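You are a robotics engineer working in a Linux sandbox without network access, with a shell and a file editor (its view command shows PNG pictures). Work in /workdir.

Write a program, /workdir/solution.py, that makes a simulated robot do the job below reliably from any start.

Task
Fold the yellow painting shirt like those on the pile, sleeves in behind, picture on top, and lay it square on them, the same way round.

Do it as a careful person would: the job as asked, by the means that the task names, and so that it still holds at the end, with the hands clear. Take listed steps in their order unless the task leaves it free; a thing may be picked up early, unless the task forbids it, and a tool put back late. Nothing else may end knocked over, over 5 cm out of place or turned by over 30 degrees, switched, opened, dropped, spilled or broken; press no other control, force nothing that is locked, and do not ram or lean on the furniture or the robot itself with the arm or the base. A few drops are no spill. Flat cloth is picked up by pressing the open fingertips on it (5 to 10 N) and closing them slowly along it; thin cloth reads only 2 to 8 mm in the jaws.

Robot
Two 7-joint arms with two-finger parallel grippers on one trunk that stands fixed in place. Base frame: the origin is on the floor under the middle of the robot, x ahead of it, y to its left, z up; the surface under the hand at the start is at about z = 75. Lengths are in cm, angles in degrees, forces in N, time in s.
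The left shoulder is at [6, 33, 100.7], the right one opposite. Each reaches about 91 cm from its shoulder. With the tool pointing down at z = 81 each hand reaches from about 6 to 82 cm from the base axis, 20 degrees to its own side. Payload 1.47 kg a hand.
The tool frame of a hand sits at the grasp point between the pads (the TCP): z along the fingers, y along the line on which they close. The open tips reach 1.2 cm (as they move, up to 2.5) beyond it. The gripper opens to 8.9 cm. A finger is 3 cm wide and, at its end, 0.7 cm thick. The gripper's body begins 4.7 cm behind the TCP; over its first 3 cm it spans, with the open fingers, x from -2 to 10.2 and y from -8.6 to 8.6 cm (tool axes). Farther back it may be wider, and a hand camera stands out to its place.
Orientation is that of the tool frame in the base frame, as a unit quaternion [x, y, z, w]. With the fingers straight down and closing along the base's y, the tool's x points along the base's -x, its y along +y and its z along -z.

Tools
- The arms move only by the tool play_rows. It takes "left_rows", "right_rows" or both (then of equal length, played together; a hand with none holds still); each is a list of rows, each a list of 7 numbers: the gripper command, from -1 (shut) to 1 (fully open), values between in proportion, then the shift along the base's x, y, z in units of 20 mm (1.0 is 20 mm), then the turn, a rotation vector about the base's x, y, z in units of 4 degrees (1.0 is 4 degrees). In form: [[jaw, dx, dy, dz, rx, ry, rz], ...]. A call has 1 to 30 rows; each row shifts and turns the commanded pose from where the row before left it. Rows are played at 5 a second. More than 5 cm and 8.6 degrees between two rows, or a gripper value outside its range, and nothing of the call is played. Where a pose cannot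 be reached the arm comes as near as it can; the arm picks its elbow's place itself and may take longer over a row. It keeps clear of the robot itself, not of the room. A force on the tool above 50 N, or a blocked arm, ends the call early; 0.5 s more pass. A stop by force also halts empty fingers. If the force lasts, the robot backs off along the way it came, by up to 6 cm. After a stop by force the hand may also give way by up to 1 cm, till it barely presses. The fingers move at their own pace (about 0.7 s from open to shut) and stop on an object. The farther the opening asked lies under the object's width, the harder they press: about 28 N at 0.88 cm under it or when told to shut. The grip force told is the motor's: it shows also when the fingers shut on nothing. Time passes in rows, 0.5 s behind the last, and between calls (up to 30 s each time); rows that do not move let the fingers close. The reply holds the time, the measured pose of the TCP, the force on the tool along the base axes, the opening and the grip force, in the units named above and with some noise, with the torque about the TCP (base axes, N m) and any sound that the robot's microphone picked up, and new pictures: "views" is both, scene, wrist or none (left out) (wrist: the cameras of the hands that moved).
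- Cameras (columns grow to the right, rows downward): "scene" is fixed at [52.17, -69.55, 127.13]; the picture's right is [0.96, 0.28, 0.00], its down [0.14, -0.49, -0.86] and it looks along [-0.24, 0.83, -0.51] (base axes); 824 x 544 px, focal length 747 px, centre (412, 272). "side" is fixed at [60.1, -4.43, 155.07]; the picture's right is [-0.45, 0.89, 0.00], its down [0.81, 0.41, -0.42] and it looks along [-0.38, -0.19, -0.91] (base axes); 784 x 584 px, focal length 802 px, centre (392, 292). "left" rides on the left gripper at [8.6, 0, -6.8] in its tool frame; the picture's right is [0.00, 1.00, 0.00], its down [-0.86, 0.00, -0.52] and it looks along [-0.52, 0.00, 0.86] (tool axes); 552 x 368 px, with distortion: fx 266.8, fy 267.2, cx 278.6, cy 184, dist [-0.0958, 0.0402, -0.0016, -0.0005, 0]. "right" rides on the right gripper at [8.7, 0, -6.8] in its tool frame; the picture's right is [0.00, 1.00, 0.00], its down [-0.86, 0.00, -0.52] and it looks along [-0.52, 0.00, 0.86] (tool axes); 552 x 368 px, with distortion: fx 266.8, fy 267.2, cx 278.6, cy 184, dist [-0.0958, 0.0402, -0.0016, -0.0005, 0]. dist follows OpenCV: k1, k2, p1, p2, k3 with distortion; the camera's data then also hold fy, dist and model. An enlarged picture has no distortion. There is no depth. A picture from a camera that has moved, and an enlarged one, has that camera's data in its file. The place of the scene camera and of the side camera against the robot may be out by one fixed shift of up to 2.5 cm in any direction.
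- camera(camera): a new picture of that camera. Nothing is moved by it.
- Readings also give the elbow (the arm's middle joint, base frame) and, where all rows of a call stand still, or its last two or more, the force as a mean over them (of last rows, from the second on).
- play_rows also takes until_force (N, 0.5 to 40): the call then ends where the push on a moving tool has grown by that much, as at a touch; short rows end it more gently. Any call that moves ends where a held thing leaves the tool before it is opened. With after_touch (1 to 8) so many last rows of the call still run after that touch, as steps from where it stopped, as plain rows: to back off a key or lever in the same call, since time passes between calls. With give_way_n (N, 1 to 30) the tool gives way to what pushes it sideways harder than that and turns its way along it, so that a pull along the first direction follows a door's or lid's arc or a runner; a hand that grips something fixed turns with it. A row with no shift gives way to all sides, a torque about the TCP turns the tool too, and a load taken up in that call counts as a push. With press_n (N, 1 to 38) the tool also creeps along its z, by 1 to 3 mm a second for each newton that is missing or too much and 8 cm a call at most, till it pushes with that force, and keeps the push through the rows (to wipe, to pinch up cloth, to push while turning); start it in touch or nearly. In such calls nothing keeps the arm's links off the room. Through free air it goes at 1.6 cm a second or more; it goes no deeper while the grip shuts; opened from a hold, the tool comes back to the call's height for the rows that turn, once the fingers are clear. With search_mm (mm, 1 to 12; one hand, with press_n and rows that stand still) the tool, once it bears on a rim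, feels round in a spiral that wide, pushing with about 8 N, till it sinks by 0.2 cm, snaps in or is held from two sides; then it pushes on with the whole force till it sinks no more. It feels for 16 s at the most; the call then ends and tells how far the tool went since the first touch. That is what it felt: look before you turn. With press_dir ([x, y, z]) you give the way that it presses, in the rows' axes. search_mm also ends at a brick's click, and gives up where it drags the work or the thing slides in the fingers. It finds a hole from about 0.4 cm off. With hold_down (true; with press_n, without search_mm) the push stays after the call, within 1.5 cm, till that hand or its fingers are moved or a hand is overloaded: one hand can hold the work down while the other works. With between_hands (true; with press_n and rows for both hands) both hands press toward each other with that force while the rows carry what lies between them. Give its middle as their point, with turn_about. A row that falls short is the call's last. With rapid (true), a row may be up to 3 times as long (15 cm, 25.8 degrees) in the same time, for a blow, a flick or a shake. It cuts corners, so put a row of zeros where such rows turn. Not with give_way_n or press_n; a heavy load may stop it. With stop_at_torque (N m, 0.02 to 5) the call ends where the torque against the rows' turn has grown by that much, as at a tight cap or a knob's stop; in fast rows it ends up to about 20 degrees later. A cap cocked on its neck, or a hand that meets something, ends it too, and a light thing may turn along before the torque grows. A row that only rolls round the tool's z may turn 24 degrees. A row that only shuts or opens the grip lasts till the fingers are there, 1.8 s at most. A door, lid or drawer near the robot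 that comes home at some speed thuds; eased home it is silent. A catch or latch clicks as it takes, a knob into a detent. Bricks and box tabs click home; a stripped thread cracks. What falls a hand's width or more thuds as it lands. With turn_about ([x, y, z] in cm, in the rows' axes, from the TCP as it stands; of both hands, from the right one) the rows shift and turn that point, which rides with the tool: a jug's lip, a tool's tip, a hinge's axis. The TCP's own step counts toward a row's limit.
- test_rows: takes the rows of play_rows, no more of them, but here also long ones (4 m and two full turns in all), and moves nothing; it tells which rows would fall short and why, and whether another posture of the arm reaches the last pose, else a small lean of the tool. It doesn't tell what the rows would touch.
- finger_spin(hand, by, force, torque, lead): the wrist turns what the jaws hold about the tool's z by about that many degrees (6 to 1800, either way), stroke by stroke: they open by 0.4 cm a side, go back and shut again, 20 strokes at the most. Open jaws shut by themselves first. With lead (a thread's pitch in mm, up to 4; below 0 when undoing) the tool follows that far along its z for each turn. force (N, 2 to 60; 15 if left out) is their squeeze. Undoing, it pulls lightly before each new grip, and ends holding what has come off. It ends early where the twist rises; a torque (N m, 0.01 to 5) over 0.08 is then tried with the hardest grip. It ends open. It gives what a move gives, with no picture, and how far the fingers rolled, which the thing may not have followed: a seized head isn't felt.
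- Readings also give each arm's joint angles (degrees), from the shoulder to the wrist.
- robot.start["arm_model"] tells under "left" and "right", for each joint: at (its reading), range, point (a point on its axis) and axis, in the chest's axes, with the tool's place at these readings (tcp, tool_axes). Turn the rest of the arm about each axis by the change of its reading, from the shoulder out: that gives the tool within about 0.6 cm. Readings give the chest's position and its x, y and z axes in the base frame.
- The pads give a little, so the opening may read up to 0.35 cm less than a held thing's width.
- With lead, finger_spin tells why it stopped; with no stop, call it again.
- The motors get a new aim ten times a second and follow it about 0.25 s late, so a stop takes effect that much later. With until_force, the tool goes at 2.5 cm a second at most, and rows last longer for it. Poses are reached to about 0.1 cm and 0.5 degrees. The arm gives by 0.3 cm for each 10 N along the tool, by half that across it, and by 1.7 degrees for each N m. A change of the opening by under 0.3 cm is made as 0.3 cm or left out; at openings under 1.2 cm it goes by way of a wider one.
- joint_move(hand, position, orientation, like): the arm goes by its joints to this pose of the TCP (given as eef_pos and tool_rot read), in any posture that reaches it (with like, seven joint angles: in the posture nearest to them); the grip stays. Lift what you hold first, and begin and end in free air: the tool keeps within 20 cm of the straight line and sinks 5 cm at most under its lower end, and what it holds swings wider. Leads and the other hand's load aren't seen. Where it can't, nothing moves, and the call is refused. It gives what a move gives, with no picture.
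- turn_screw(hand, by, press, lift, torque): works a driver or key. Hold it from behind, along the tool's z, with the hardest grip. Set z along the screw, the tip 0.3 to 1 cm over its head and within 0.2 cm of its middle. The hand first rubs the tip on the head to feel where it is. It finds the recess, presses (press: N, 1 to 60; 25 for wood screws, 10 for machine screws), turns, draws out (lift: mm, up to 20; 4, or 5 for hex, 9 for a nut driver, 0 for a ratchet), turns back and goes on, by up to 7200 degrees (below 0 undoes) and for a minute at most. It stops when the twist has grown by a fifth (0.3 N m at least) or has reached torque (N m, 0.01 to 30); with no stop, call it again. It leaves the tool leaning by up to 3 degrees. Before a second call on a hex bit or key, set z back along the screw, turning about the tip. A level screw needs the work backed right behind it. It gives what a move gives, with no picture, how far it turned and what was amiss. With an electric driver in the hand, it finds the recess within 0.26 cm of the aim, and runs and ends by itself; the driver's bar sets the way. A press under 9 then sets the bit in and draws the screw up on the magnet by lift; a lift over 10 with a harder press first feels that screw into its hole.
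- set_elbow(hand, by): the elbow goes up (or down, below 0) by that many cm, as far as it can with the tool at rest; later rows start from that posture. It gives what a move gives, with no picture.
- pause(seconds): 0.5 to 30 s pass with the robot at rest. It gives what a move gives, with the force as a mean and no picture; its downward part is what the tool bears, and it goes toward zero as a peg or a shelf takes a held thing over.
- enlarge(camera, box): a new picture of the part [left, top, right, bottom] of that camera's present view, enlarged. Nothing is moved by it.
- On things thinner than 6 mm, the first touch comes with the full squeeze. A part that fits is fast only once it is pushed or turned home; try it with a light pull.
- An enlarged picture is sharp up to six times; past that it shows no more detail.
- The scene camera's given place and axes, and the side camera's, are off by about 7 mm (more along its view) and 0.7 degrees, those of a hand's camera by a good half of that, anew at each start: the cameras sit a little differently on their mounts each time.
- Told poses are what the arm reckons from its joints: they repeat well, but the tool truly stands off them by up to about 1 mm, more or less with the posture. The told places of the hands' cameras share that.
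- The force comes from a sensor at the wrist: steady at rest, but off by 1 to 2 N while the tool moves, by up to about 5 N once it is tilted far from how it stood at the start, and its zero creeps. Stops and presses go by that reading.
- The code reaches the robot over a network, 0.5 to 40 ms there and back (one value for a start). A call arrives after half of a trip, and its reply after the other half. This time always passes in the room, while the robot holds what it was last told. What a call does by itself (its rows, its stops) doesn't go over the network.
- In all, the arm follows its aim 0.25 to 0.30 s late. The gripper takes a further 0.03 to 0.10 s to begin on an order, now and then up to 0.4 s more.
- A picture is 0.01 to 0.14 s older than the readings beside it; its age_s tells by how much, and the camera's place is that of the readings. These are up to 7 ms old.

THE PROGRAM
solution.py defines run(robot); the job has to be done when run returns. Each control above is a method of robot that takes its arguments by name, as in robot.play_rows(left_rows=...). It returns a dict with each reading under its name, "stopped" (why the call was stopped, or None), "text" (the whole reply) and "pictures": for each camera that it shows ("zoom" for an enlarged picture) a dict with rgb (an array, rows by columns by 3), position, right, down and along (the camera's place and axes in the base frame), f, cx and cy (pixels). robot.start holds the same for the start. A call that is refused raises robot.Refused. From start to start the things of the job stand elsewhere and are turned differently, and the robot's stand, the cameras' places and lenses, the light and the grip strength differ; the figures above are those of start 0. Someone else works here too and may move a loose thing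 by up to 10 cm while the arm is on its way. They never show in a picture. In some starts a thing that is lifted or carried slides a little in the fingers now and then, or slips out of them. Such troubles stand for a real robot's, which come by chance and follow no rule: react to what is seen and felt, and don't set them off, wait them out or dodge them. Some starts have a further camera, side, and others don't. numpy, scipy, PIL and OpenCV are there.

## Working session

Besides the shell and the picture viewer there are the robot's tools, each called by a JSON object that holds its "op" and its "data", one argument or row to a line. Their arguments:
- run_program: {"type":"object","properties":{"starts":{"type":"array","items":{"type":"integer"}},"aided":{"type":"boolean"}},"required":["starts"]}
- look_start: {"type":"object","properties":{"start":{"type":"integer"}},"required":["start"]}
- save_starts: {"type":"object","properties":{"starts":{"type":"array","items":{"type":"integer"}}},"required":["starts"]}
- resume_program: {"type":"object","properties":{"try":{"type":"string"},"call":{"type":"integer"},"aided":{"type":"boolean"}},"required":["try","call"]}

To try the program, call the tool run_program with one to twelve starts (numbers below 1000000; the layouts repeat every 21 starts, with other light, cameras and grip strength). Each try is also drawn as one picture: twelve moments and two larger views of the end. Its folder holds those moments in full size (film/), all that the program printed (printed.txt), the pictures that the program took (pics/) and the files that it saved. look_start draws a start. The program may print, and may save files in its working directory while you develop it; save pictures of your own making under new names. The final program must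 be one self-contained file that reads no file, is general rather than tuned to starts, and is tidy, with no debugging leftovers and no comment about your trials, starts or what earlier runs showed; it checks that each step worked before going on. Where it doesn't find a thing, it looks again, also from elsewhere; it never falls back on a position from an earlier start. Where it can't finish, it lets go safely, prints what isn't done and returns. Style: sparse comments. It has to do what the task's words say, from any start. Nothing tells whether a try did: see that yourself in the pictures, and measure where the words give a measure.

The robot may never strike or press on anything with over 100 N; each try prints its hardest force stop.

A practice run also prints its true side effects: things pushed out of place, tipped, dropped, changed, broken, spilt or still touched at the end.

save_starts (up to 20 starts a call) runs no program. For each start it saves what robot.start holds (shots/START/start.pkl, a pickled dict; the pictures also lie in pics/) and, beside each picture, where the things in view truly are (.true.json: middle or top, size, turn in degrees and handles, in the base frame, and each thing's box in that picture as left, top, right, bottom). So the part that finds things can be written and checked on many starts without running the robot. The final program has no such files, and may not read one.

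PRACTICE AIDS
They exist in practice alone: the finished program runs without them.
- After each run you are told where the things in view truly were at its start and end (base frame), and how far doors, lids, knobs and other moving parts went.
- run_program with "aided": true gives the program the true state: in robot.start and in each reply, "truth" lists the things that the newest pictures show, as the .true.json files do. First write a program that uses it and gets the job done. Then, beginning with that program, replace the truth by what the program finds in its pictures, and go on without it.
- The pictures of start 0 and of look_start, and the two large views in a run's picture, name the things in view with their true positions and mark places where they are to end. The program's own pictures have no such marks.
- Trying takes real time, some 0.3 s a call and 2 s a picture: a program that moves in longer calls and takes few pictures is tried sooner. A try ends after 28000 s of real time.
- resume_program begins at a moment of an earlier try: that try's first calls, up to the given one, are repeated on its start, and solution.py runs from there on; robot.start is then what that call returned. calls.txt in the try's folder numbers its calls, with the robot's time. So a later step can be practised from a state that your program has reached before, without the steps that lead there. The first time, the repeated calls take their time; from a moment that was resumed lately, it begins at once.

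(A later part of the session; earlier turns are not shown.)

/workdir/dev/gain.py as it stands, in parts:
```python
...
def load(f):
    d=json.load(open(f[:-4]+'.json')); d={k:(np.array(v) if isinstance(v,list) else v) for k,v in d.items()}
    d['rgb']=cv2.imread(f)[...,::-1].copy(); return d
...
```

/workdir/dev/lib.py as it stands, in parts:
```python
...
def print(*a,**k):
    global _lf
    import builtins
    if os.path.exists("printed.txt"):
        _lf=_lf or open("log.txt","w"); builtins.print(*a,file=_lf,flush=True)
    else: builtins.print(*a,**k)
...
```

```bash
cd /workdir; sed -n 620,1205p solution.py
```

```text
            self.table = hull(np.vstack(tops))
            (self.near, _), (self.wall, self.left) = self.table.min(0), self.table.max(0)
            self.collar = float(np.clip(self.near - 1.5, 27, 36))
            for spot in self.patches(views, 4):
                if self.measure_pile(spot):
                    others = [other for other in self.patches(views) if dist(other, spot) > 15]
                    self.where = others[0] if others else np.array([self.near + 25, self.middle()])
                    return
        raise Trouble("the pile was not found")

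    def view_of(self, where, height, level, box, hand=None):
        hand = min(self.arms.eyes, key=lambda h: (h != hand, radius(h, where)))
        self.arms.fly({hand: viewing_pose(hand, where, height)})
        return View(self.arms.picture(hand, box), where, level)

    def sight(self, spot, top):
        """Frame and outline of the folded shirts at a spot, and a view of their top, if they show whole and alone."""
        for height in (46, 60):
            view = self.view_of(spot, height, top - 1.2, (86, 0, 466, 253))
            for outline in view.outlines(view.cloth) + view.outlines(view.cloth, neck=3):
                _, sides, angle = cv2.minAreaRect(np.float32(outline))
                picture = view.print_on(outline)
                if (16 < min(sides) < 25 and max(sides) < 29 and signed_area(outline) > 0.8 * np.prod(sides)
                        and len(picture) * CELL ** 2 > 10 and dist(centroid(outline), spot) < 14 and view.whole(outline, self.table)):
                    turn = angle + 90 * round((bearing(centroid(outline) - picture.mean(0)) - angle) / 90)
                    return view.block(outline, wrap(turn), TABLE + 0.5), outline, View(view.pic, spot, top)
        return None

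    def measure_pile(self, spot):
        """Takes the pile's height, size and place, and where its picture and its collar sit."""
        for _ in range(3):
            rough = self.sight(spot, TABLE + 4)
            if rough is None:
                return False
            self.pile_top = self.feel_height(rough[0].origin)
            seen = self.sight(rough[0].origin, self.pile_top)
            if seen and dist(seen[0].origin, rough[0].origin) < 2:
                self.home, outline, view = seen
                self.pile, self.picture = self.home, self.home.local(view.print_on(outline))
                self.neckline = view.seams(self.home)
                return True
        return False

    def find_pile(self, load=0.0):
        seen = self.sight(self.pile.origin, self.pile_top + load)
        if not seen:
            for spot in self.patches(self.overview(), 4):
                if not seen and (load or dist(spot, self.where) > 15):
                    seen = self.sight(spot, self.pile_top + load)
        if seen:
            self.pile = Frame(seen[0].origin, seen[0].turn, self.home.size)
        return bool(seen)

    def follow_pile(self):
        """Looks at the bare pile again; if someone has moved it, it belongs there from now on."""
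        before = self.pile
        if self.find_pile() and apart(before, self.pile) > 3:
            self.home = Frame(self.home.origin + self.pile.origin - before.origin,
                              self.home.turn + self.pile.turn - before.turn, self.home.size)

    def feel_height(self, spot):
        hand = min(HANDS, key=lambda h: radius(h, spot))
        self.arms.fly({hand: dict(p=np.r_[spot, TABLE + 11], az=outward(hand, spot), lean=(0, 0), w=1.5)})
        self.arms.move({hand: dict(z=TABLE)}, speed=5, until_force=3)
        height = self.arms.tip(hand)[2] + 0.03 * self.arms.reply[hand + "_force"][2]
        self.arms.move({hand: dict(by=[0, 0, 8])})
        return height

    def look(self, height=64, level=0.5, hand=None):
        """A view of the shirt and its outline."""
        box = (76, 0, 476, 267)
        for attempt in range(4):
            view = self.view_of(self.where, height, TABLE + level, box, hand)
            free = view.fill(self.table) & ~view.hidden_by(self.pile.corners(2), self.pile_top)
            free = free | (cv2.dilate(view.fill(self.table), disc(8)) > view.fill(self.table))
            outlines = view.outlines(view.cloth & free)
            if outlines and (hand or attempt > 1 or view.whole(outlines[0], self.table)):
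                self.where = centroid(outlines[0])
                return view, outlines[0]
            self.where = centroid(outlines[0]) if outlines else np.array([self.near + 25, self.middle() + 25 * (attempt - 1)])
            height, box = 70, box if outlines else None
        raise Trouble("the shirt was not found")

    # ------------------------------------------------------------ room on the table

    def free_span(self):
        return self.pile.corners()[:, 1].max() + 3, self.left - 3

    def middle(self):
        return float(np.clip(np.mean(self.free_span()), -14, 14))

    def clear_line(self, pile):
        """The least y on which the spread shirt keeps clear of the pile."""
        corners = pile.corners()
        rim = np.vstack([np.linspace(a, b, 5) for a, b in zip(corners, np.roll(corners, 1, 0))])
        return float(np.max(rim[:, 1] + np.where(rim[:, 0] < self.collar + 24, 27, 20)))

    def hem_room(self, reach):
        """How far from the robot's middle the hem may lie for both hands to get at it with that reach."""
        return np.sqrt(reach ** 2 - (self.collar + LENGTH - 9) ** 2) - 27

    def make_room(self):
        limit = min(self.left - 26, self.hem_room(82), 17)
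        if self.clear_line(self.pile) > limit:
            _, push = self.best_push(self.pushes(lambda pile: 3 * max(self.clear_line(pile) - limit + 3, 0)))
            if not self.push(push):
                raise Trouble("the pile did not move aside")

    # ------------------------------------------------------------ moving the pile

    def pushes(self, cost_of):
        """Pushes along arcs (way, length, turn), and None for no push, cheapest first."""
        options = [(cost_of(self.pile), None)]
        for push in itertools.product((90, -90), range(2, 45), range(-60, 61, 4)):
            if abs(push[2]) < 2.8 * push[1]:
                options.append((cost_of(self.pile.pushed(*push)) + 1.5 + 0.04 * push[1] + 0.02 * abs(push[2]), push))
        return sorted(options, key=lambda option: option[0])

    def pile_hand(self):
        return min(HANDS, key=lambda h: radius(h, self.home.origin))

    def best_push(self, options, obstacle=None, homeward=False):
        """The first push that the hand can make and, unless it is homeward, undo."""
        hand = self.pile_hand()
        for cost, push in options:
            if push is None:
                return cost, None
            way, length, turn = push
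            path = [self.pile.pushed(way, length * s, turn * s) for s in (1, 0.7, 0.4)]
            if obstacle is not None and any(overlap(pile.corners(), obstacle.corners(2.5)) for pile in path):
                continue
            poses = [pusher(hand, self.pile, way), pusher(hand, path[0], way), pusher(hand, path[0], -way)]
            strains, wind, overhang = ((6, 4), 165, 4.5) if homeward else ((6, 1.5, 1.5), 150, 1.5)
            if (min(depth_in(self.table, corner) for corner in path[0].corners()) > -overhang
                    and all(abs(strain(hand, p["p"], p["lean"])) < most and abs(p["az"] - outward(hand, p["p"])) < wind
                            for p, most in zip(poses, strains))):
                return cost, push

    def push(self, push, load=0.0):
        """Tells whether the pile arrived."""
        if push is None:
            return True
        arms, hand = self.arms, self.pile_hand()
        way, length, turn = push
        path = [self.pile.pushed(way, length * s, turn * s) for s in np.linspace(0, 1, int(length / 1.8) + 2)]
        start = pusher(hand, self.pile, way, back=3)
        arms.fly({hand: dict(start, p=start["p"] + [0, 0, 16])})
        arms.move({hand: dict(by=[0, 0, -7])})
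        arms.move({hand: dict(z=start["p"][2])}, speed=5, until_force=6)
        if arms.tip(hand)[2] < start["p"][2] + 0.9:
            arms.move({hand: pusher(hand, path[0], way), "speed": 6},
                      *({hand: pusher(hand, pile, way), "rows": 1} for pile in path[1:]), until_force=15)
            self.pile = path[-1]
            arms.move({hand: dict(by=np.r_[-3 * heading(self.pile.turn + way), 0.6])})
        arms.move({hand: dict(by=[0, 0, 14])})
        self.find_pile(load)
        return apart(self.pile, path[-1]) < 6

    def return_pile(self):
        for limit in (2.0, 3.2, 3.2, 3.2):
            if apart(self.pile, self.home) > limit:
                self.push(self.best_push(self.pushes(lambda pile: 2 * apart(pile, self.home)), homeward=True)[1], LOAD)
        if dist(self.pile.origin, self.home.origin) > 4.5:
            raise Trouble("the pile is not back in its place")

    # ------------------------------------------------------------ handling cloth

    def plan(self, grips, slack, hands=None, twist=0):
        """The cheapest way to give grips to hands: cost, poses and {hand: grip}."""
        plans = []
        for order in [hands] if hands else itertools.permutations(HANDS, len(grips)):
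            given = dict(zip(order, grips))
            facing = bearing(given["left"][0] - given["right"][0]) - 90 if len(given) == 2 else None
            if facing is None or abs(wrap(facing)) < 125:
                plans.append((*plan_pinch(given, slack, self.wall, None if facing is None else wrap(facing) + twist), given))
        return min(plans, key=lambda plan: plan[0], default=(np.inf, None, None))

    def pinch(self, plan, opening=BITE + 1.8, force=7, level=TABLE):
        """One finger holds the cloth on the grip's spot while the other sweeps its edge into the jaws."""
        _, poses, grips = plan
        if poses is None:
            raise Trouble("the cloth is out of reach")
        arms, empty = self.arms, list(poses)
        sweep = {}
        for h, (_, inward) in grips.items():
            line = heading(poses[h]["az"] + 90)
            sweep[h] = np.r_[line * (line @ inward) * opening / 2, 0]

        def over(height, share):
            return {h: dict(poses[h], p=poses[h]["p"] - share * sweep[h] + [0, 0, level - TABLE + height], w=opening) for h in empty}

        arms.fly(over(7, 1))
        for share, press in ((1, force), (0.7, force + 2)):
            if not arms.move(over(0.6, share), speed=12):
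                break
            arms.move({**each(empty), "rows": 2}, {**{h: dict(w=0, by=sweep[h]) for h in empty}, "rows": round(opening)},
                      {**each(empty), "rows": 1}, press_n=press)
            empty = [h for h in poses if not arms.holds(h)]
            if not empty:
                return list(poses)
            arms.move(each(empty, by=[0, 0, 4]), {**over(4, 0.7), "rows": 4})
        raise Trouble("the fingers did not catch the cloth")

    def haul(self, *ways, **options):
        """Moves hands that hold cloth, and checks that they still do."""
        played = self.arms.move(*ways, **options)
        if not played or not all(self.arms.holds(h) for h in HANDS if h in ways[0]):
            raise Trouble("the cloth slipped from the fingers")

    def release(self, ways, brush=BITE):
        """Opens, and strokes the edge that stood between the fingers down along {hand: way}."""
        rise = each(ways, by=[0, 0, 9], w=2.6)
        if not self.arms.move({**{h: dict(w=2.6, by=np.r_[0.3 * way, 0]) for h, way in ways.items()}, "rows": 2},
                              {**{h: dict(by=np.r_[brush * way, 0.6]) for h, way in ways.items()}, "speed": 8}, rise):
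            self.arms.move({**each(ways, w=2.6), "rows": 2}, rise)

    def swing(self, goal):
        """Waypoints that bring two hands to their poses with the line between them turning evenly."""
        arms = self.arms
        ends = []
        for tips in ([arms.tip(h) for h in HANDS], [goal[h]["p"] for h in HANDS]):
            line = (tips[0] - tips[1])[:2]
            ends.append(np.r_[np.mean(tips, 0)[:2], wrap(bearing(line) - 90), np.linalg.norm(line)])
        ways = []
        for s in np.linspace(0, 1, 2 + int(abs(ends[1][2] - ends[0][2]) / 22))[1:]:
            state = ends[0] + s * (ends[1] - ends[0])
            way = pair(state[:2], *state[2:], 0)
            for h in HANDS:
                now = arms.pose[h]
                way[h]["p"][2] = now[2] + (goal[h]["p"][2] - now[2]) * s ** 0.5
                way[h].update(az=now[3] + s * (goal[h]["az"] - now[3]), lean=now[4:6] + s * (goal[h]["lean"] - now[4:6]))
            ways.append(way)
        return ways

    def lay(self, end, facing, length, width, drop, crosswise=False):
        """Lifts the shirt by both hands and draws it out flat along the table to end."""
        arms = self.arms
        ahead = heading(facing)
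        now = wrap(bearing(arms.tip("left") - arms.tip("right")) - 90)
        twist = {h: 90 * np.sign(-facing if abs(facing) > 45 else arms.pose[h][3] - now) * crosswise for h in HANDS}

        def at(back, height):
            poses = pair(end - back * ahead, facing, width, TABLE + height)
            return {h: dict(pose, az=facing + twist[h]) for h, pose in poses.items()}

        self.haul(each(HANDS, by=[0, 0, 5]), *self.swing(at(length + 4, drop + 5)))
        self.haul(at(length - 1, drop - 2), at(8, 5), {**at(0, 1.0), "speed": 12})
        self.ends, self.expected = [arms.tip(h)[:2] for h in HANDS], facing
        self.release({h: ahead if crosswise else SIDE[h] * heading(facing + 90) for h in HANDS}, BITE + 1.5)
        self.where = end - length / 2 * ahead

    def lay_ahead(self, slack=0.0):
        low, high = self.free_span()
        width = dist(self.arms.tip("left")[:2], self.arms.tip("right")[:2]) + slack
        width = min(width, 2 * min(self.middle() - low, high - self.middle()) - 6)
        self.lay(np.array([max(self.near + 3, 31) + 35, self.middle()]), 0, 35, max(width, 22), 38)

    def trail(self, hand, keep):
        """Hangs the shirt from one hand and draws it to that hand's side, so that its farthest point trails."""
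        side, x, y = SIDE[hand], max(self.near + 17, 44), self.middle()
        az = np.clip(self.arms.pose[hand][3], -75, 75)
        self.haul({hand: dict(by=[0, 0, 12])},
                  {hand: dict(p=[x, y - 15 * side, TABLE + 56], az=az, lean=(0, 0))})
        end = [x, y + 32 * side, TABLE + 22] if keep else [x, max(y + 19 * side, self.free_span()[0] + 7), TABLE + 2.5]
        self.haul({hand: dict(p=[x, y + 10 * side, TABLE + 26])}, {hand: dict(p=end)})
        if not keep:
            self.release({hand: np.array([0, side])})
        self.where = np.array([x, y])

    def let_go(self):
        """Puts down whatever is held, in the middle of the free space."""
        arms = self.arms
        holders = [h for h in HANDS if arms.holds(h)][:1]
        empty = [h for h in HANDS if h not in holders]
        arms.move({**each(empty, w=5), "rows": 2}, {h: dict(z=max(arms.tip(h)[2] + 3, TABLE + 15)) for h in empty})
< truncated lines 276-308 >
...self.pinch_farthest(outline, lambda points: SIDE[hand] * (points[:, 1] - start[1]), [hand])
        self.lay_ahead(slack=5)

    def lay_by_sleeves(self, outline, cuff, end):
        """Lays the shirt out by a cuff and by the tip at which it was let go."""
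        near = outline[np.linalg.norm(outline - end, axis=1) < max(-depth_in(outline, end), 0) + 10]
        tip = near[np.argmax(near @ unit(end - centroid(outline)))]
        self.pinch(self.plan([tip_grip(outline, cuff), tip_grip(outline, tip)], 75), opening=BITE + 2)
        self.lay_ahead()

    def open_up(self, view, outline, ends):
        """Works toward a hold on both sleeves, from which the hem hangs open."""
        cuffs = find_cuffs(view, outline)
        trailing = [cuff for cuff in cuffs if ends and min(dist(cuff, end) for end in ends) > 12]
        if trailing:
            self.lay_by_sleeves(outline, trailing[0], max(ends, key=lambda end: dist(end, trailing[0])))
        elif ends:
            self.hang_out(outline, lambda points: np.linalg.norm(points[:, None] - ends, axis=2).sum(1), 1)
        elif cuffs:
            self.hang_out(outline, lambda points: -np.linalg.norm(points - cuffs[0], axis=1), 1)
        else:
            self.hang_out(outline, lambda points: np.linalg.norm(points - centroid(outline), axis=1), 2)

    def berth(self):
        """Where the hem is laid for folding, and the bearing to there from the collar."""
        y = min(max(0, self.clear_line(self.pile)), self.left - 26)
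        hem_y = np.clip(y, -self.hem_room(76), max(self.hem_room(76), self.pile.corners()[:, 1].max() + 20))
        facing = float(np.clip(np.degrees((hem_y - y) / 33), -10, 10))
        return np.array([self.collar + 10, y]) + (LENGTH - 12) * heading(facing), facing

    def plan_hem(self, hem, outline, left, twist=0):
        """Plan that gives the left hand that side's corner; to be turned over, the hem is held across its own edge."""
        sides = {s: side_grip(hem, outline, s) for s in (1, -1)}
        corners = {s: end_grip(hem, outline, hem.local(sides[s][0])[1] + 0.5 * s, -1) for s in (1, -1)}
        plans = [(self.plan([corners[left], corners[-left]], 45, HANDS, twist), True),
                 (self.plan([sides[left], sides[-left]], 45, HANDS), False)]
        return min(plans, key=lambda option: option[0][0] + 40 * (left > 0 and not option[1]))

    def lay_by_hem(self, hem, outline, face_up):
        """Lays the shirt face down with its collar near or, if the hands must change corners first, sideways.

        Tells whether it was held by its side edges, which leaves the hem flat."""
        plan, crosswise = self.plan_hem(hem, outline, 1 if face_up else -1)
        place = *self.berth(), LENGTH - 1.5
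        if not plan[1]:
            low, high = self.free_span()
            side = 1 if low + high > 0 else -1
            plan, crosswise = self.plan_hem(hem, outline, -1 if face_up else 1, 90 * side)
            y = max(min(-8, high - 33), low + 4) if side > 0 else min(max(8, low + 33), high - 4)
            place = np.array([max(self.near + 21, 48), y]), -90 * side, 31
        self.pinch(plan)
        width = np.clip(dist(*(grip[0] for grip in plan[2].values())) + 1, 22, HEM - 2 * BITE) + (0.6 if crosswise else 1.8)
        self.lay(*place, width, LENGTH - 1.5, crosswise=crosswise)
        self.ends, self.expected = None, self.expected + 180
        return not crosswise

    def spread(self):
        """Gets the shirt flat and face down with its collar near; gives its hem's frame and its outline."""
        relays = smoothed = 0
        for _ in range(32):
            view, outline = self.look()
            hem, ends = find_hem(view, outline, self.expected), self.ends
            face_up = len(view.print_on(outline)) * CELL ** 2 > 8
            if hem and smoothed >= 3 and not face_up and abs(wrap(hem.turn - 180)) < 22 and lies_flat(hem, outline):
                return hem, outline
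            self.ends = self.expected = None
            relays = (relays + 1) % 11 if hem and smoothed < 6 else 0
            before, smoothed = smoothed, 0
            try:
                if relays:
                    smoothed = before + 1 if self.lay_by_hem(hem, outline, face_up) else 0
                else:
                    self.open_up(view, outline, ends)
            except Trouble:
                self.let_go()
                self.follow_pile()
        raise Trouble("the shirt could not be spread flat")

    # ------------------------------------------------------------ folding

    def arc(self, targets, height, rise):
        """Turns the held cloth over like a page, to {hand: spot}."""
        moves = {}
        for h, spot in targets.items():
            start, end = self.arms.tip(h), np.r_[spot, TABLE + height] + heel(self.arms.pose[h][4:6])
            moves[h] = start, end - start, dist(start[:2], end[:2])
        ways = []
        for s in np.linspace(0, 1, 5 + int(max(span for _, _, span in moves.values()) / 3))[1:]:
            along = 0.3 * (1 - np.cos(np.pi * s)) + 0.4 * s
            up = rise * abs(np.sin(np.pi * s)) ** 0.8
            ways.append({"rows": 1, **{h: dict(p=start + shift * [along, along, s] + [0, 0, up * span])
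                                       for h, (start, shift, span) in moves.items()}})
        self.haul(*ways)

    def fold_in(self, shirt, spot, side, line, height, pull=0.0):
        """Folds one place of a side edge over the line that lies so far from the shirt's middle."""
        hand, = self.pinch(self.plan([(shirt.world(spot), -side * shirt.v)], 20), opening=BITE + 2)
        self.arc({hand: shirt.world([spot[0] + pull, 2 * side * line - spot[1]])}, height, 0.36)
        self.release({hand: -side * shirt.v})

    def fold_sides(self, shirt, outline):
        half = self.home.size[1] / 2
        for s in (1, -1):
            middle = side_at(shirt.local(outline), 7, s, 3) - HEM / 2
            self.fold_in(shirt, shirt.local(side_grip(shirt, outline, s, 3.0)[0]), s, middle + half - 0.7, 1.6)
            outline = self.look(58)[1]
        for s, height in ((1, 1.7), (-1, 2.4)):
            points = shirt.local(outline)
            hem = shirt.world([end_at(points, 0, -1, 5), (side_at(points, 3, 1) - side_at(points, 3, -1)) / 2])
            shirt = Frame(hem, bearing(find_neck(shirt, outline) - hem))
            points = shirt.local(outline)
            score = s * points[:, 1] - 0.3 * abs(points[:, 0] - 33)
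            tip = points[score > score.max() - 0.6].mean(0)
            slack = 0.2 * (s * tip[1] - HEM / 2)
            self.fold_in(shirt, tip - [0, s * (BITE - 0.3)], s, half - slack, height, pull=2.0)
            outline = self.look(58, 1.0)[1]
        points = shirt.local(outline)
        widths = np.array([side_at(points, u, 1, 1) + side_at(points, u, -1, 1) for u in range(3, 39, 5)])
        if np.any(abs(widths - 2 * half + 1) > 3):
            raise Trouble("the sides did not fold in straight")
        return shirt, outline

    def fold_hem_over(self, shirt, outline):
        points = shirt.local(outline)
        low, high = ([s * side_at(points, u, s) for s in (1, -1)] for u in (3, 35))
        plan = self.plan([end_grip(shirt, outline, v, -1) for v in (low[0] - 1.8, low[1] + 1.8)], 30)
        hands = self.pinch(plan)
        crease = points[:, 0].max() - self.home.size[0] + 1.3
        held = {h: shirt.local(plan[2][h][0]) for h in hands}
        self.arc({h: shirt.world([2 * crease - u - 0.5, v + np.mean(high) - np.mean(low)]) for h, (u, v) in held.items()}, 2.6, 0.38)
        self.release({h: shirt.u for h in hands})
        self.where = shirt.world([crease + self.home.size[0] / 2, 0])
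        return shirt.turn

    def find_folded(self, turn):
        view, outline = self.look(46, 1.5)
        turn += wrap(cv2.minAreaRect(np.float32(outline))[2] - turn, 90)
        folded = view.block(outline, turn, TABLE + 0.5)
        if np.any(abs(folded.size - self.home.size) > 4):
            raise Trouble("the fold did not come out neat")
        return folded

    # ------------------------------------------------------------ stacking

    def transfer(self, folded, place, level):
        """Carries the folded shirt by the corners of its fold and draws it out flat on a place."""
        bite, reach = BITE + 1, folded.size / 2 - [0, 2.3]
        grips = [(folded.world([bite - reach[0], SIDE[h] * np.sign(folded.u[0]) * reach[1]]), folded.u) for h in HANDS]
        self.pinch(self.plan(grips, 20, HANDS), opening=bite + 1.6, force=9)
        held = {h: self.arms.pose[h].copy() for h in HANDS}
        spin = wrap(place.turn) - wrap(folded.turn, 180)
        turned = Frame((0, 0), spin)

        def over(u, height):
            return {h: dict(p=np.r_[place.world([u, SIDE[h] * reach[1]]), level + height], az=held[h][3] + spin,
                            lean=turned.world(held[h][4:6])) for h in HANDS}

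        hang = folded.size[0] - bite
        end = bite - 0.6 - self.home.size[0] / 2
        high = self.pile_top + hang + 3
        self.haul(each(HANDS, by=np.r_[-3 * folded.u, 5]), {h: dict(xy=held[h][:2] - 5 * folded.u, z=high) for h in HANDS}, speed=13)
        self.haul(*self.swing(over(end + hang + 1.5, high - level)), speed=15)
        self.haul(over(end + hang - 0.5, hang), over(end + 4, 5), over(end, 1.7), speed=10)
        self.release({h: -place.u for h in HANDS}, bite + 1.5)
        self.where = place.origin

    def pat(self, place, level):
        """Pats the folded shirt flat over its sleeves and along its fold."""
        hand = min(HANDS, key=lambda h: radius(h, place.origin))
        out = outward(hand, place.origin)
        spots = [(place.world([u, v]), depth) for u, depth in ((2, 1.5), (-8.5, 1.0)) for v in (-2, 2)]
        self.arms.fly({hand: dict(p=np.r_[spots[0][0], level + 7], az=out + wrap(place.turn - out, 180), lean=(0, 0), w=7)})
        for spot, depth in spots:
            self.arms.move({hand: dict(p=np.r_[spot, level + 5.5])}, {hand: dict(z=level + depth), "speed": 8},
                           {hand: {}, "rows": 2}, {hand: dict(z=level + 5.5), "speed": 12})

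    def fetch_pile(self, folded):
        """Brings the pile within reach of both hands, first putting the folded shirt aside if it is in the way."""
        self.follow_pile()
        options = self.pushes(lambda pile: 0.6 * laying_strain(pile))
        choices = [(*self.best_push(options, folded), None)]
        for y in np.arange(self.left - 13, self.left - 45, -6):
            aside = Frame([max(self.near + 15, 44), y], 0, folded.size)
            if not overlap(aside.corners(3), self.pile.corners()):
                cost, push = self.best_push(options, aside)
                choices.append((cost + 3 + laying_strain(aside), push, aside))
        _, push, aside = min(choices, key=lambda choice: choice[0])
        if aside:
            self.transfer(folded, aside, TABLE)
        if not self.push(push):
            raise Trouble("the pile did not come within reach")
        return self.find_folded(aside.turn if aside else folded.turn) if push or aside else folded

    def inspect(self, folded):
        """By how much the shirt on the pile is out, as a share of what is allowed; corrects the aim for another go."""
        seen = self.sight(self.pile.origin, self.pile_top + LOAD)
        if seen is None:
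            return np.inf
        stack, outline, view = seen
        points, picture, half = self.pile.local(outline), view.print_on(outline), self.home.size / 2 + 0.2
        match = cv2.matchTemplate(view.seams(self.pile, 4), self.neckline, cv2.TM_CCOEFF_NORMED)
        off_middle = abs(np.argmax(match.max(0)) * CELL - 4)
        shift = self.pile.local(picture).mean(0) - self.picture.mean(0)
        self.aim = np.clip(self.aim - 0.5 * shift, -1.5, 1.5)
        errors = np.r_[points.max(0) - half, -points.min(0) - half, stack.size - self.home.size, off_middle,
                       abs(shift) + np.maximum(self.home.size - folded.size - 1, 0) / 2]
        hidden = 1 - len(picture) / len(self.picture)
        return max(errors.max() / 2.5, jut(stack, outline) / 1.2, hidden / 0.35)

    def heap(self, hand):
        """Puts the held shirt down at the end of the table that is away from the pile."""
        self.where = np.array([max(self.near + 17, 44), min(self.left - 14, 22 + 8 * SIDE[hand])])
        az = np.clip(self.arms.pose[hand][3], -75, 75)
        self.haul({hand: dict(by=[0, 0, 12])}, {hand: dict(z=TABLE + 52, az=az, lean=(0, 0))}, {hand: dict(xy=self.where)})
        self.haul({hand: dict(z=TABLE + 5)})
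        self.release({hand: np.array([0, 1])})

    def clear_pile(self):
        """Takes the shirt off the pile and well away from it."""
        for _ in range(4):
            spot = self.pile.world([-3, 0])
            level = self.feel_height(spot)
            try:
                if level > self.pile_top + 0.3:
                    hand, = self.pinch(self.plan([(spot, self.pile.v)], 60), opening=6, level=level)
                else:
                    outline = self.look()[1]
                    if max(depth_in(self.pile.corners(), point) for point in outline) < -7:
                        break
                    hand = self.pinch_farthest(outline, lambda points: points[:, 1])
                self.heap(hand)
            except Trouble:
                self.let_go()
        self.follow_pile()

    def fold_and_stack(self, allowed):
        self.make_room()
        turn = self.fold_hem_over(*self.fold_sides(*self.spread()))
        folded = self.fetch_pile(self.find_folded(turn))
        self.transfer(folded, Frame(self.pile.world(self.aim), self.pile.turn), self.pile_top)
        self.pat(self.pile, self.pile_top)
        if self.inspect(folded) > allowed:
            raise Trouble("the shirt does not lie neat and square on the pile")
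        before = self.pile
        self.return_pile()
        if self.pile is not before and self.inspect(folded) > allowed + 0.15:
            raise Trouble("the pile came askew on its way back")

    def work(self):
        """Folds anew until the shirt lies well on the pile; gives what is amiss in the end, if anything."""
        flaw = None
        for allowed in ALLOWED:
            try:
                if flaw:
                    self.clear_pile()
                self.fold_and_stack(allowed)
                return None
            except Trouble as trouble:
                flaw = str(trouble)
                self.let_go()
        return flaw

    def run(self):
        flaws = []
        try:
            self.survey()
            flaws.append(self.work())
            if flaws[0]:
                self.return_pile()
        except Trouble as trouble:
            flaws.append(str(trouble))
        for hand in HANDS:
            self.arms.park(hand)
        for flaw in filter(None, flaws):
            print("Not done:", flaw)


def run(robot):
    Job(robot).run()
```

```bash
cd /workdir; sed -n 892,932p solution.py; d=runs/073_start70013; cat dev/meas.py | head -60; ls $d/pics | wc -l; ls $d/pics | head -8; awk '{print $4}' $d/calls.txt | sort | uniq -c
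```

```text
        holders = [h for h in HANDS if arms.holds(h)][:1]
        empty = [h for h in HANDS if h not in holders]
        arms.move({**each(empty, w=5), "rows": 2}, {h: dict(z=max(arms.tip(h)[2] + 3, TABLE + 15)) for h in empty})
        for h in holders:
            if arms.tip(h)[2] < TABLE + 3:
                arms.move({h: dict(w=4), "rows": 2}, {h: dict(by=[0, 0, 12])})
                continue
            try:
                arms.park(OTHER[h])
                self.trail(h, keep=False)
            except Trouble:
                arms.move({h: dict(w=5), "rows": 2}, {h: dict(z=max(arms.tip(h)[2], TABLE + 15))})

    # ------------------------------------------------------------ spreading

    def pinch_farthest(self, outline, score, hands=None):
        """Pinches the outline's point of highest score that lies on the free table and in reach."""
        points = outline[::4]
        for tip in points[np.argsort(-score(points))]:
            grip = tip_grip(outline, tip)
            if depth_in(self.table, tip) > 2 and depth_in(self.pile.corners(), tip) < -3.5:
                plan = self.plan([grip], 60, hands)
                if plan[1]:
                    return self.pinch(plan, opening=BITE + 2)[0]
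        raise Trouble("the shirt is out of reach")

    def hang_out(self, outline, score, rounds):
        """Takes the lowest point of the hanging shirt, over some rounds, and lays it out by the last two."""
        # The hand that is free in the last round needs a usable camera.
        first = [OTHER[h] if rounds % 2 else h for h in self.arms.eyes]
        hand = self.pinch_farthest(outline, score, first if len(first) == 1 else None)
        for left_over in reversed(range(rounds)):
            self.trail(hand, keep=not left_over)
            start, hand = self.arms.tip(hand)[:2], OTHER[hand]
            _, outline = self.look(hand=hand)
            self.pinch_farthest(outline, lambda points: SIDE[hand] * (points[:, 1] - start[1]), [hand])
        self.lay_ahead(slack=5)

    def lay_by_sleeves(self, outline, cuff, end):
        """Lays the shirt out by a cuff and by the tip at which it was let go."""
        near = outline[np.linalg.norm(outline - end, axis=1) < max(-depth_in(outline, end), 0) + 10]
import sys; sys.path.insert(0,'/workdir/dev')
from ends import *
for d in sorted(glob.glob(f'/workdir/runs/{sys.argv[1]}_start*')):
    P=list(pics(d)); isS=[abs(p['f']-P[0]['f'])<3 for p in P]; S=[p for p,s in zip(P,isS) if s]
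    seq=''
    for p,s in zip(P,isS):
        h=p['position'][2]-75
        seq+='P' if s else 'F' if h<50 else 'f' if h<61 else '.'
    pile=blockof(S[1],79.2)[0]; st,o,v=blockof(S[-1],81.7)
    last=max(i for i,c in enumerate(seq) if c=='F'); tail=[p for p,s in zip(P[last+1:],isS[last+1:]) if s]
    # bare pile before the last laying, and the stack right after it
    bare=[p for p,s in zip(P[:last+2],isS) if s]
    k=1 if seq[last-2:last]!='FP' and seq[last-3:last]!='FPP' and len(tail)>1 and seq[last-1]=='f' else 0
    b=blockof(tail[0] if k else [p for p,s in zip(P[:last],isS) if s][-1],79.2)[0]; a=blockof(tail[k],81.7)
    q=b.local(a[1]); e=np.r_[q.max(0)-pile.size/2,-q.min(0)-pile.size/2]
    print(d.split('start')[-1],'pile',pile.size.round(1),'stack-pile',(st.size-pile.size).round(1),'edges',e.round(1),'turn',round(wrap(a[0].turn-b.turn)),'jut',round(jut(st,o),1),seq)
426
000_left.json
000_left.png
000_right.json
000_right.png
000_scene.json
000_scene.png
000_side.json
000_side.png
     28 camera
    181 enlarge
     25 joint_move
   1004 play_rows
```

```bash
cd /workdir; cat dev/ends.py; python3 dev/meas.py 073 2>&1 | cut -c1-400 | grep -A2 70013
```

```text
import sys,json; sys.path.insert(0,'/workdir/dev')
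from neck import *
def pics(d):
    for f in sorted(glob.glob(d+'/pics/*_zoom.json'),key=lambda f:int(f.split('/')[-1].split('_')[0])):
        p=json.load(open(f)); p={k:(np.array(v) if isinstance(v,list) else v) for k,v in p.items()}; p['file']=f[:-5]+'.png'; yield p
def load(p): p['rgb']=cv2.imread(p['file'])[...,::-1].copy(); return p
def aim(p,z=79):
    d=p['along']+p['down']*(cv2.imread(p['file']).shape[0]/2-p['cy'])/p['f']; return (p['position']+d*(z-p['position'][2])/d[2])[:2]
def blockof(p,top):
    v=View(load(p),aim(p),top-1.2)
    for o in v.outlines(v.cloth)+v.outlines(v.cloth,neck=3):
        _,sides,angle=cv2.minAreaRect(np.float32(o)); pic=v.print_on(o)
        if 16<min(sides)<27 and max(sides)<31 and len(pic)*CELL**2>10 and dist(centroid(o),aim(p))<16:
            turn=angle+90*round((bearing(centroid(o)-pic.mean(0))-angle)/90); return v.block(o,wrap(turn),TABLE+.5),o,v
if __name__=='__main__':
  run,mode,cols,w=sys.argv[1],sys.argv[2],int(sys.argv[3]),int(sys.argv[4]); ims=[];L=[]
  for d in sorted(glob.glob(f'/workdir/runs/{run}_start*')):
    s=d.split('start')[-1]
    if sys.argv[5:] and s not in sys.argv[5:]: continue
    P=list(pics(d)); S=[p for p in P if abs(p['f']-P[0]['f'])<3]
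    for p in (S if mode=='all' else [S[1],S[-1]] if mode=='ends' else P):
        b=blockof(p,81) if mode!='every' else None; F=b[0] if b else Frame(aim(p,76),0)
        ims.append(aligned(load(p),F,80.5 if b else 76,15 if b else 35,.1 if b else .2)[...,::-1]); L.append(f"{s} #{p['file'].split('/')[-1][:3]} "+(f'{F.size[0]:.1f}x{F.size[1]:.1f}' if b else ''))
    if mode!='ends':
        while len(ims)%cols: ims.append(np.zeros((300,300,3),np.uint8)); L.append('')
  cv2.imwrite('/workdir/pics/a.png',sheet(ims,cols,w,L))
70013 pile [22.9 18.8] stack-pile [2.  2.1] edges [ 0.3  1.9  1.5 -0. ] turn 0 jut 0.9 PPP.........ffffFPP.P..........ffffFPP.P.........PPPP.PPPP.PPPPPP.PPPPPP.PPPPPP.PPPPPP.PPPPPP.PPPPPP.PPPPPP.PPPPPP.PPPPPP.P........ffffFPP.P..........ffffFPP.P...............ffffFPP
777770 pile [22.4 18.5] stack-pile [0.9 0.6] edges [0.8 0.2 0.6 0.6] turn -4 jut 0.4 PP.........ffffFPPFPPP
900019 pile [22.4 18.5] stack-pile [ 1.3 -0.7] edges [-0.8 -0.3  2.  -0.6] turn -1 jut 0.2 PP..........ffffFPP
```

```bash
cd /workdir; cat > dev/raw.py <<'E'
import sys,glob,cv2,numpy as np,json
d=sys.argv[1]; lo,hi,step=map(int,sys.argv[2:5]); cols=int(sys.argv[5]); w=int(sys.argv[6])
fs=sorted((f for f in glob.glob(d+'/pics/*.png') if lo<=int(f.split('/')[-1].split('_')[0])<=hi),key=lambda f:int(f.split('/')[-1].split('_')[0]))[::step]
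ims=[]
for f in fs:
    im=cv2.imread(f); im=cv2.resize(im,(w,int(w*2/3)),interpolation=cv2.INTER_AREA)
    j=json.load(open(f[:-4]+'.json'))
    cv2.putText(im,f.split('/')[-1][:-4]+' '+str(np.round(j['position']).astype(int).tolist()),(3,14),0,0.45,(0,0,255),1); ims.append(im)
while len(ims)%cols: ims.append(np.zeros_like(ims[0]))
cv2.imwrite('/workdir/pics/a.png',np.vstack([np.hstack(ims[i:i+cols]) for i in range(0,len(ims),cols)])); print(len(fs))
E
python3 dev/raw.py runs/073_start70013 44 79 1 6 300
```

```text
3
```

View /workdir/pics/a.png

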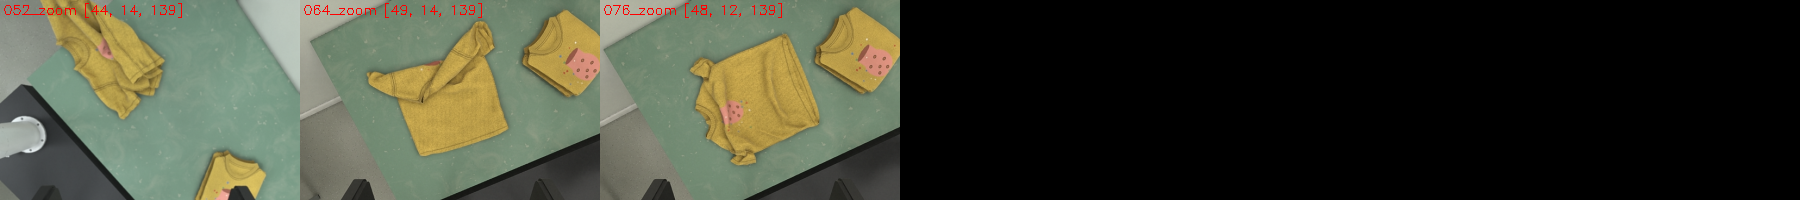

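```bash
cd /workdir; ls runs/073_start70013/pics/*.png | sed 's/.*\///; s/_zoom.png/z/; s/.png//' | sort -n | tr '\n' ' ' | cut -c1-1500
```

```text
000_left 000_right 000_scene 000_side 001_left 002_right 004_left 005_right 009z 015z 025z 029z 043z 052z 064z 076z 088z 102z 113z 124z 132z 140z 151z 158z 168z 171z 196z 214z 217z 221z 231z 238z 248z 258z 268z 286z 296z 306z 316z 323z 331z 340z 347z 356z 359z 375z 393z 396z 399z 412z 421z 431z 439z 449z 458z 474z 483z 486_right 499z 501z 503_left 504_right 507z 509z 511z 513_right 526z 528z 530_left 531_right 534z 536z 538z 550z 552z 554_left 555_right 558z 560z 562z 564z 566z 580z 582z 584_left 585_right 588z 590z 592z 594z 596z 608z 610z 613_left 614_right 617z 619z 621z 623z 625z 637z 639z 641_left 642_right 645z 647z 649z 651z 653z 666z 668z 670_left 671_right 674z 676z 678z 680z 682z 686z 688z 690_left 691_right 694z 696z 698z 700z 702z 706z 708z 710_left 711_right 714z 716z 718z 720z 722z 735z 737z 739_left 740_right 743z 745z 747z 749z 751z 763z 765z 767_left 768_right 771z 773z 776z 778z 780z 794z 797z 806z 814z 823z 832z 841z 851z 860z 867z 874z 882z 889z 897z 900z 923z 940z 943z 946z 953z 962z 971z 980z 990z 1006z 1017z 1026z 1035z 1042z 1050z 1057z 1064z 1072z 1075z 1091z 1109z 1112z 1115z 1124z 1131z 1140z 1149z 1158z 1166z 1180z 1188z 1198z 1213z 1222z 1231z 1240z 1250z 1257z 1264z 1275z 1282z 1290z 1293z 1310z 
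```

```bash
cd /workdir; python3 dev/raw.py runs/073_start70013 393 600 1 7 270; sed -n 440,530p runs/073_start70013/calls.txt | awk '{printf "%s:%s:%s ", $1,$2,substr($4,1,4)}'
```

```text
45
440:973.1:play 441:975.6:play 442:978.2:play 443:979.6:play 444:979.6:enla 445:980.6:play 446:980.6:enla 447:983.1:play 448:983.2:came 449:983.3:came 450:985.8:play 451:987.2:play 452:987.2:enla 453:989.2:play 454:989.2:enla 455:990.6:play 456:990.6:enla 457:992.4:play 458:992.5:came 459:995.1:play 460:998.0:play 461:999.3:play 462:1001.5:play 463:1003.1:play 464:1004.2:play 465:1006.4:play 466:1008.7:play 467:1011.3:play 468:1013.9:play 469:1015.2:play 470:1015.2:enla 471:1016.3:play 472:1016.3:enla 473:1018.0:play 474:1018.0:came 475:1018.2:came 476:1019.8:play 477:1021.3:play 478:1021.3:enla 479:1022.5:play 480:1022.5:enla 481:1024.7:play 482:1024.8:enla 483:1027.0:play 484:1030.1:play 485:1031.4:play 486:1033.6:play 487:1035.2:play 488:1036.1:play 489:1038.3:play 490:1039.8:play 491:1042.4:play 492:1045.4:play 493:1046.8:play 494:1046.9:enla 495:1048.1:play 496:1048.1:enla 497:1050.5:play 498:1050.5:came 499:1050.6:came 500:1053.1:play 501:1054.8:play 502:1054.8:enla 503:1056.8:play 504:1056.8:enla 505:1058.2:play 506:1058.2:enla 507:1059.5:play 508:1059.5:enla 509:1061.9:play 510:1061.9:enla 511:1064.5:play 512:1068.2:play 513:1070.2:play 514:1072.2:play 515:1073.7:play 516:1074.7:play 517:1076.5:play 518:1077.6:play 519:1079.5:play 520:1080.4:play 521:1083.0:join 522:1085.1:play 523:1085.2:enla 524:1086.3:play 525:1086.4:enla 526:1088.8:play 527:1088.8:came 528:1088.9:came 529:1091.5:play 530:1093.6:play 
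```

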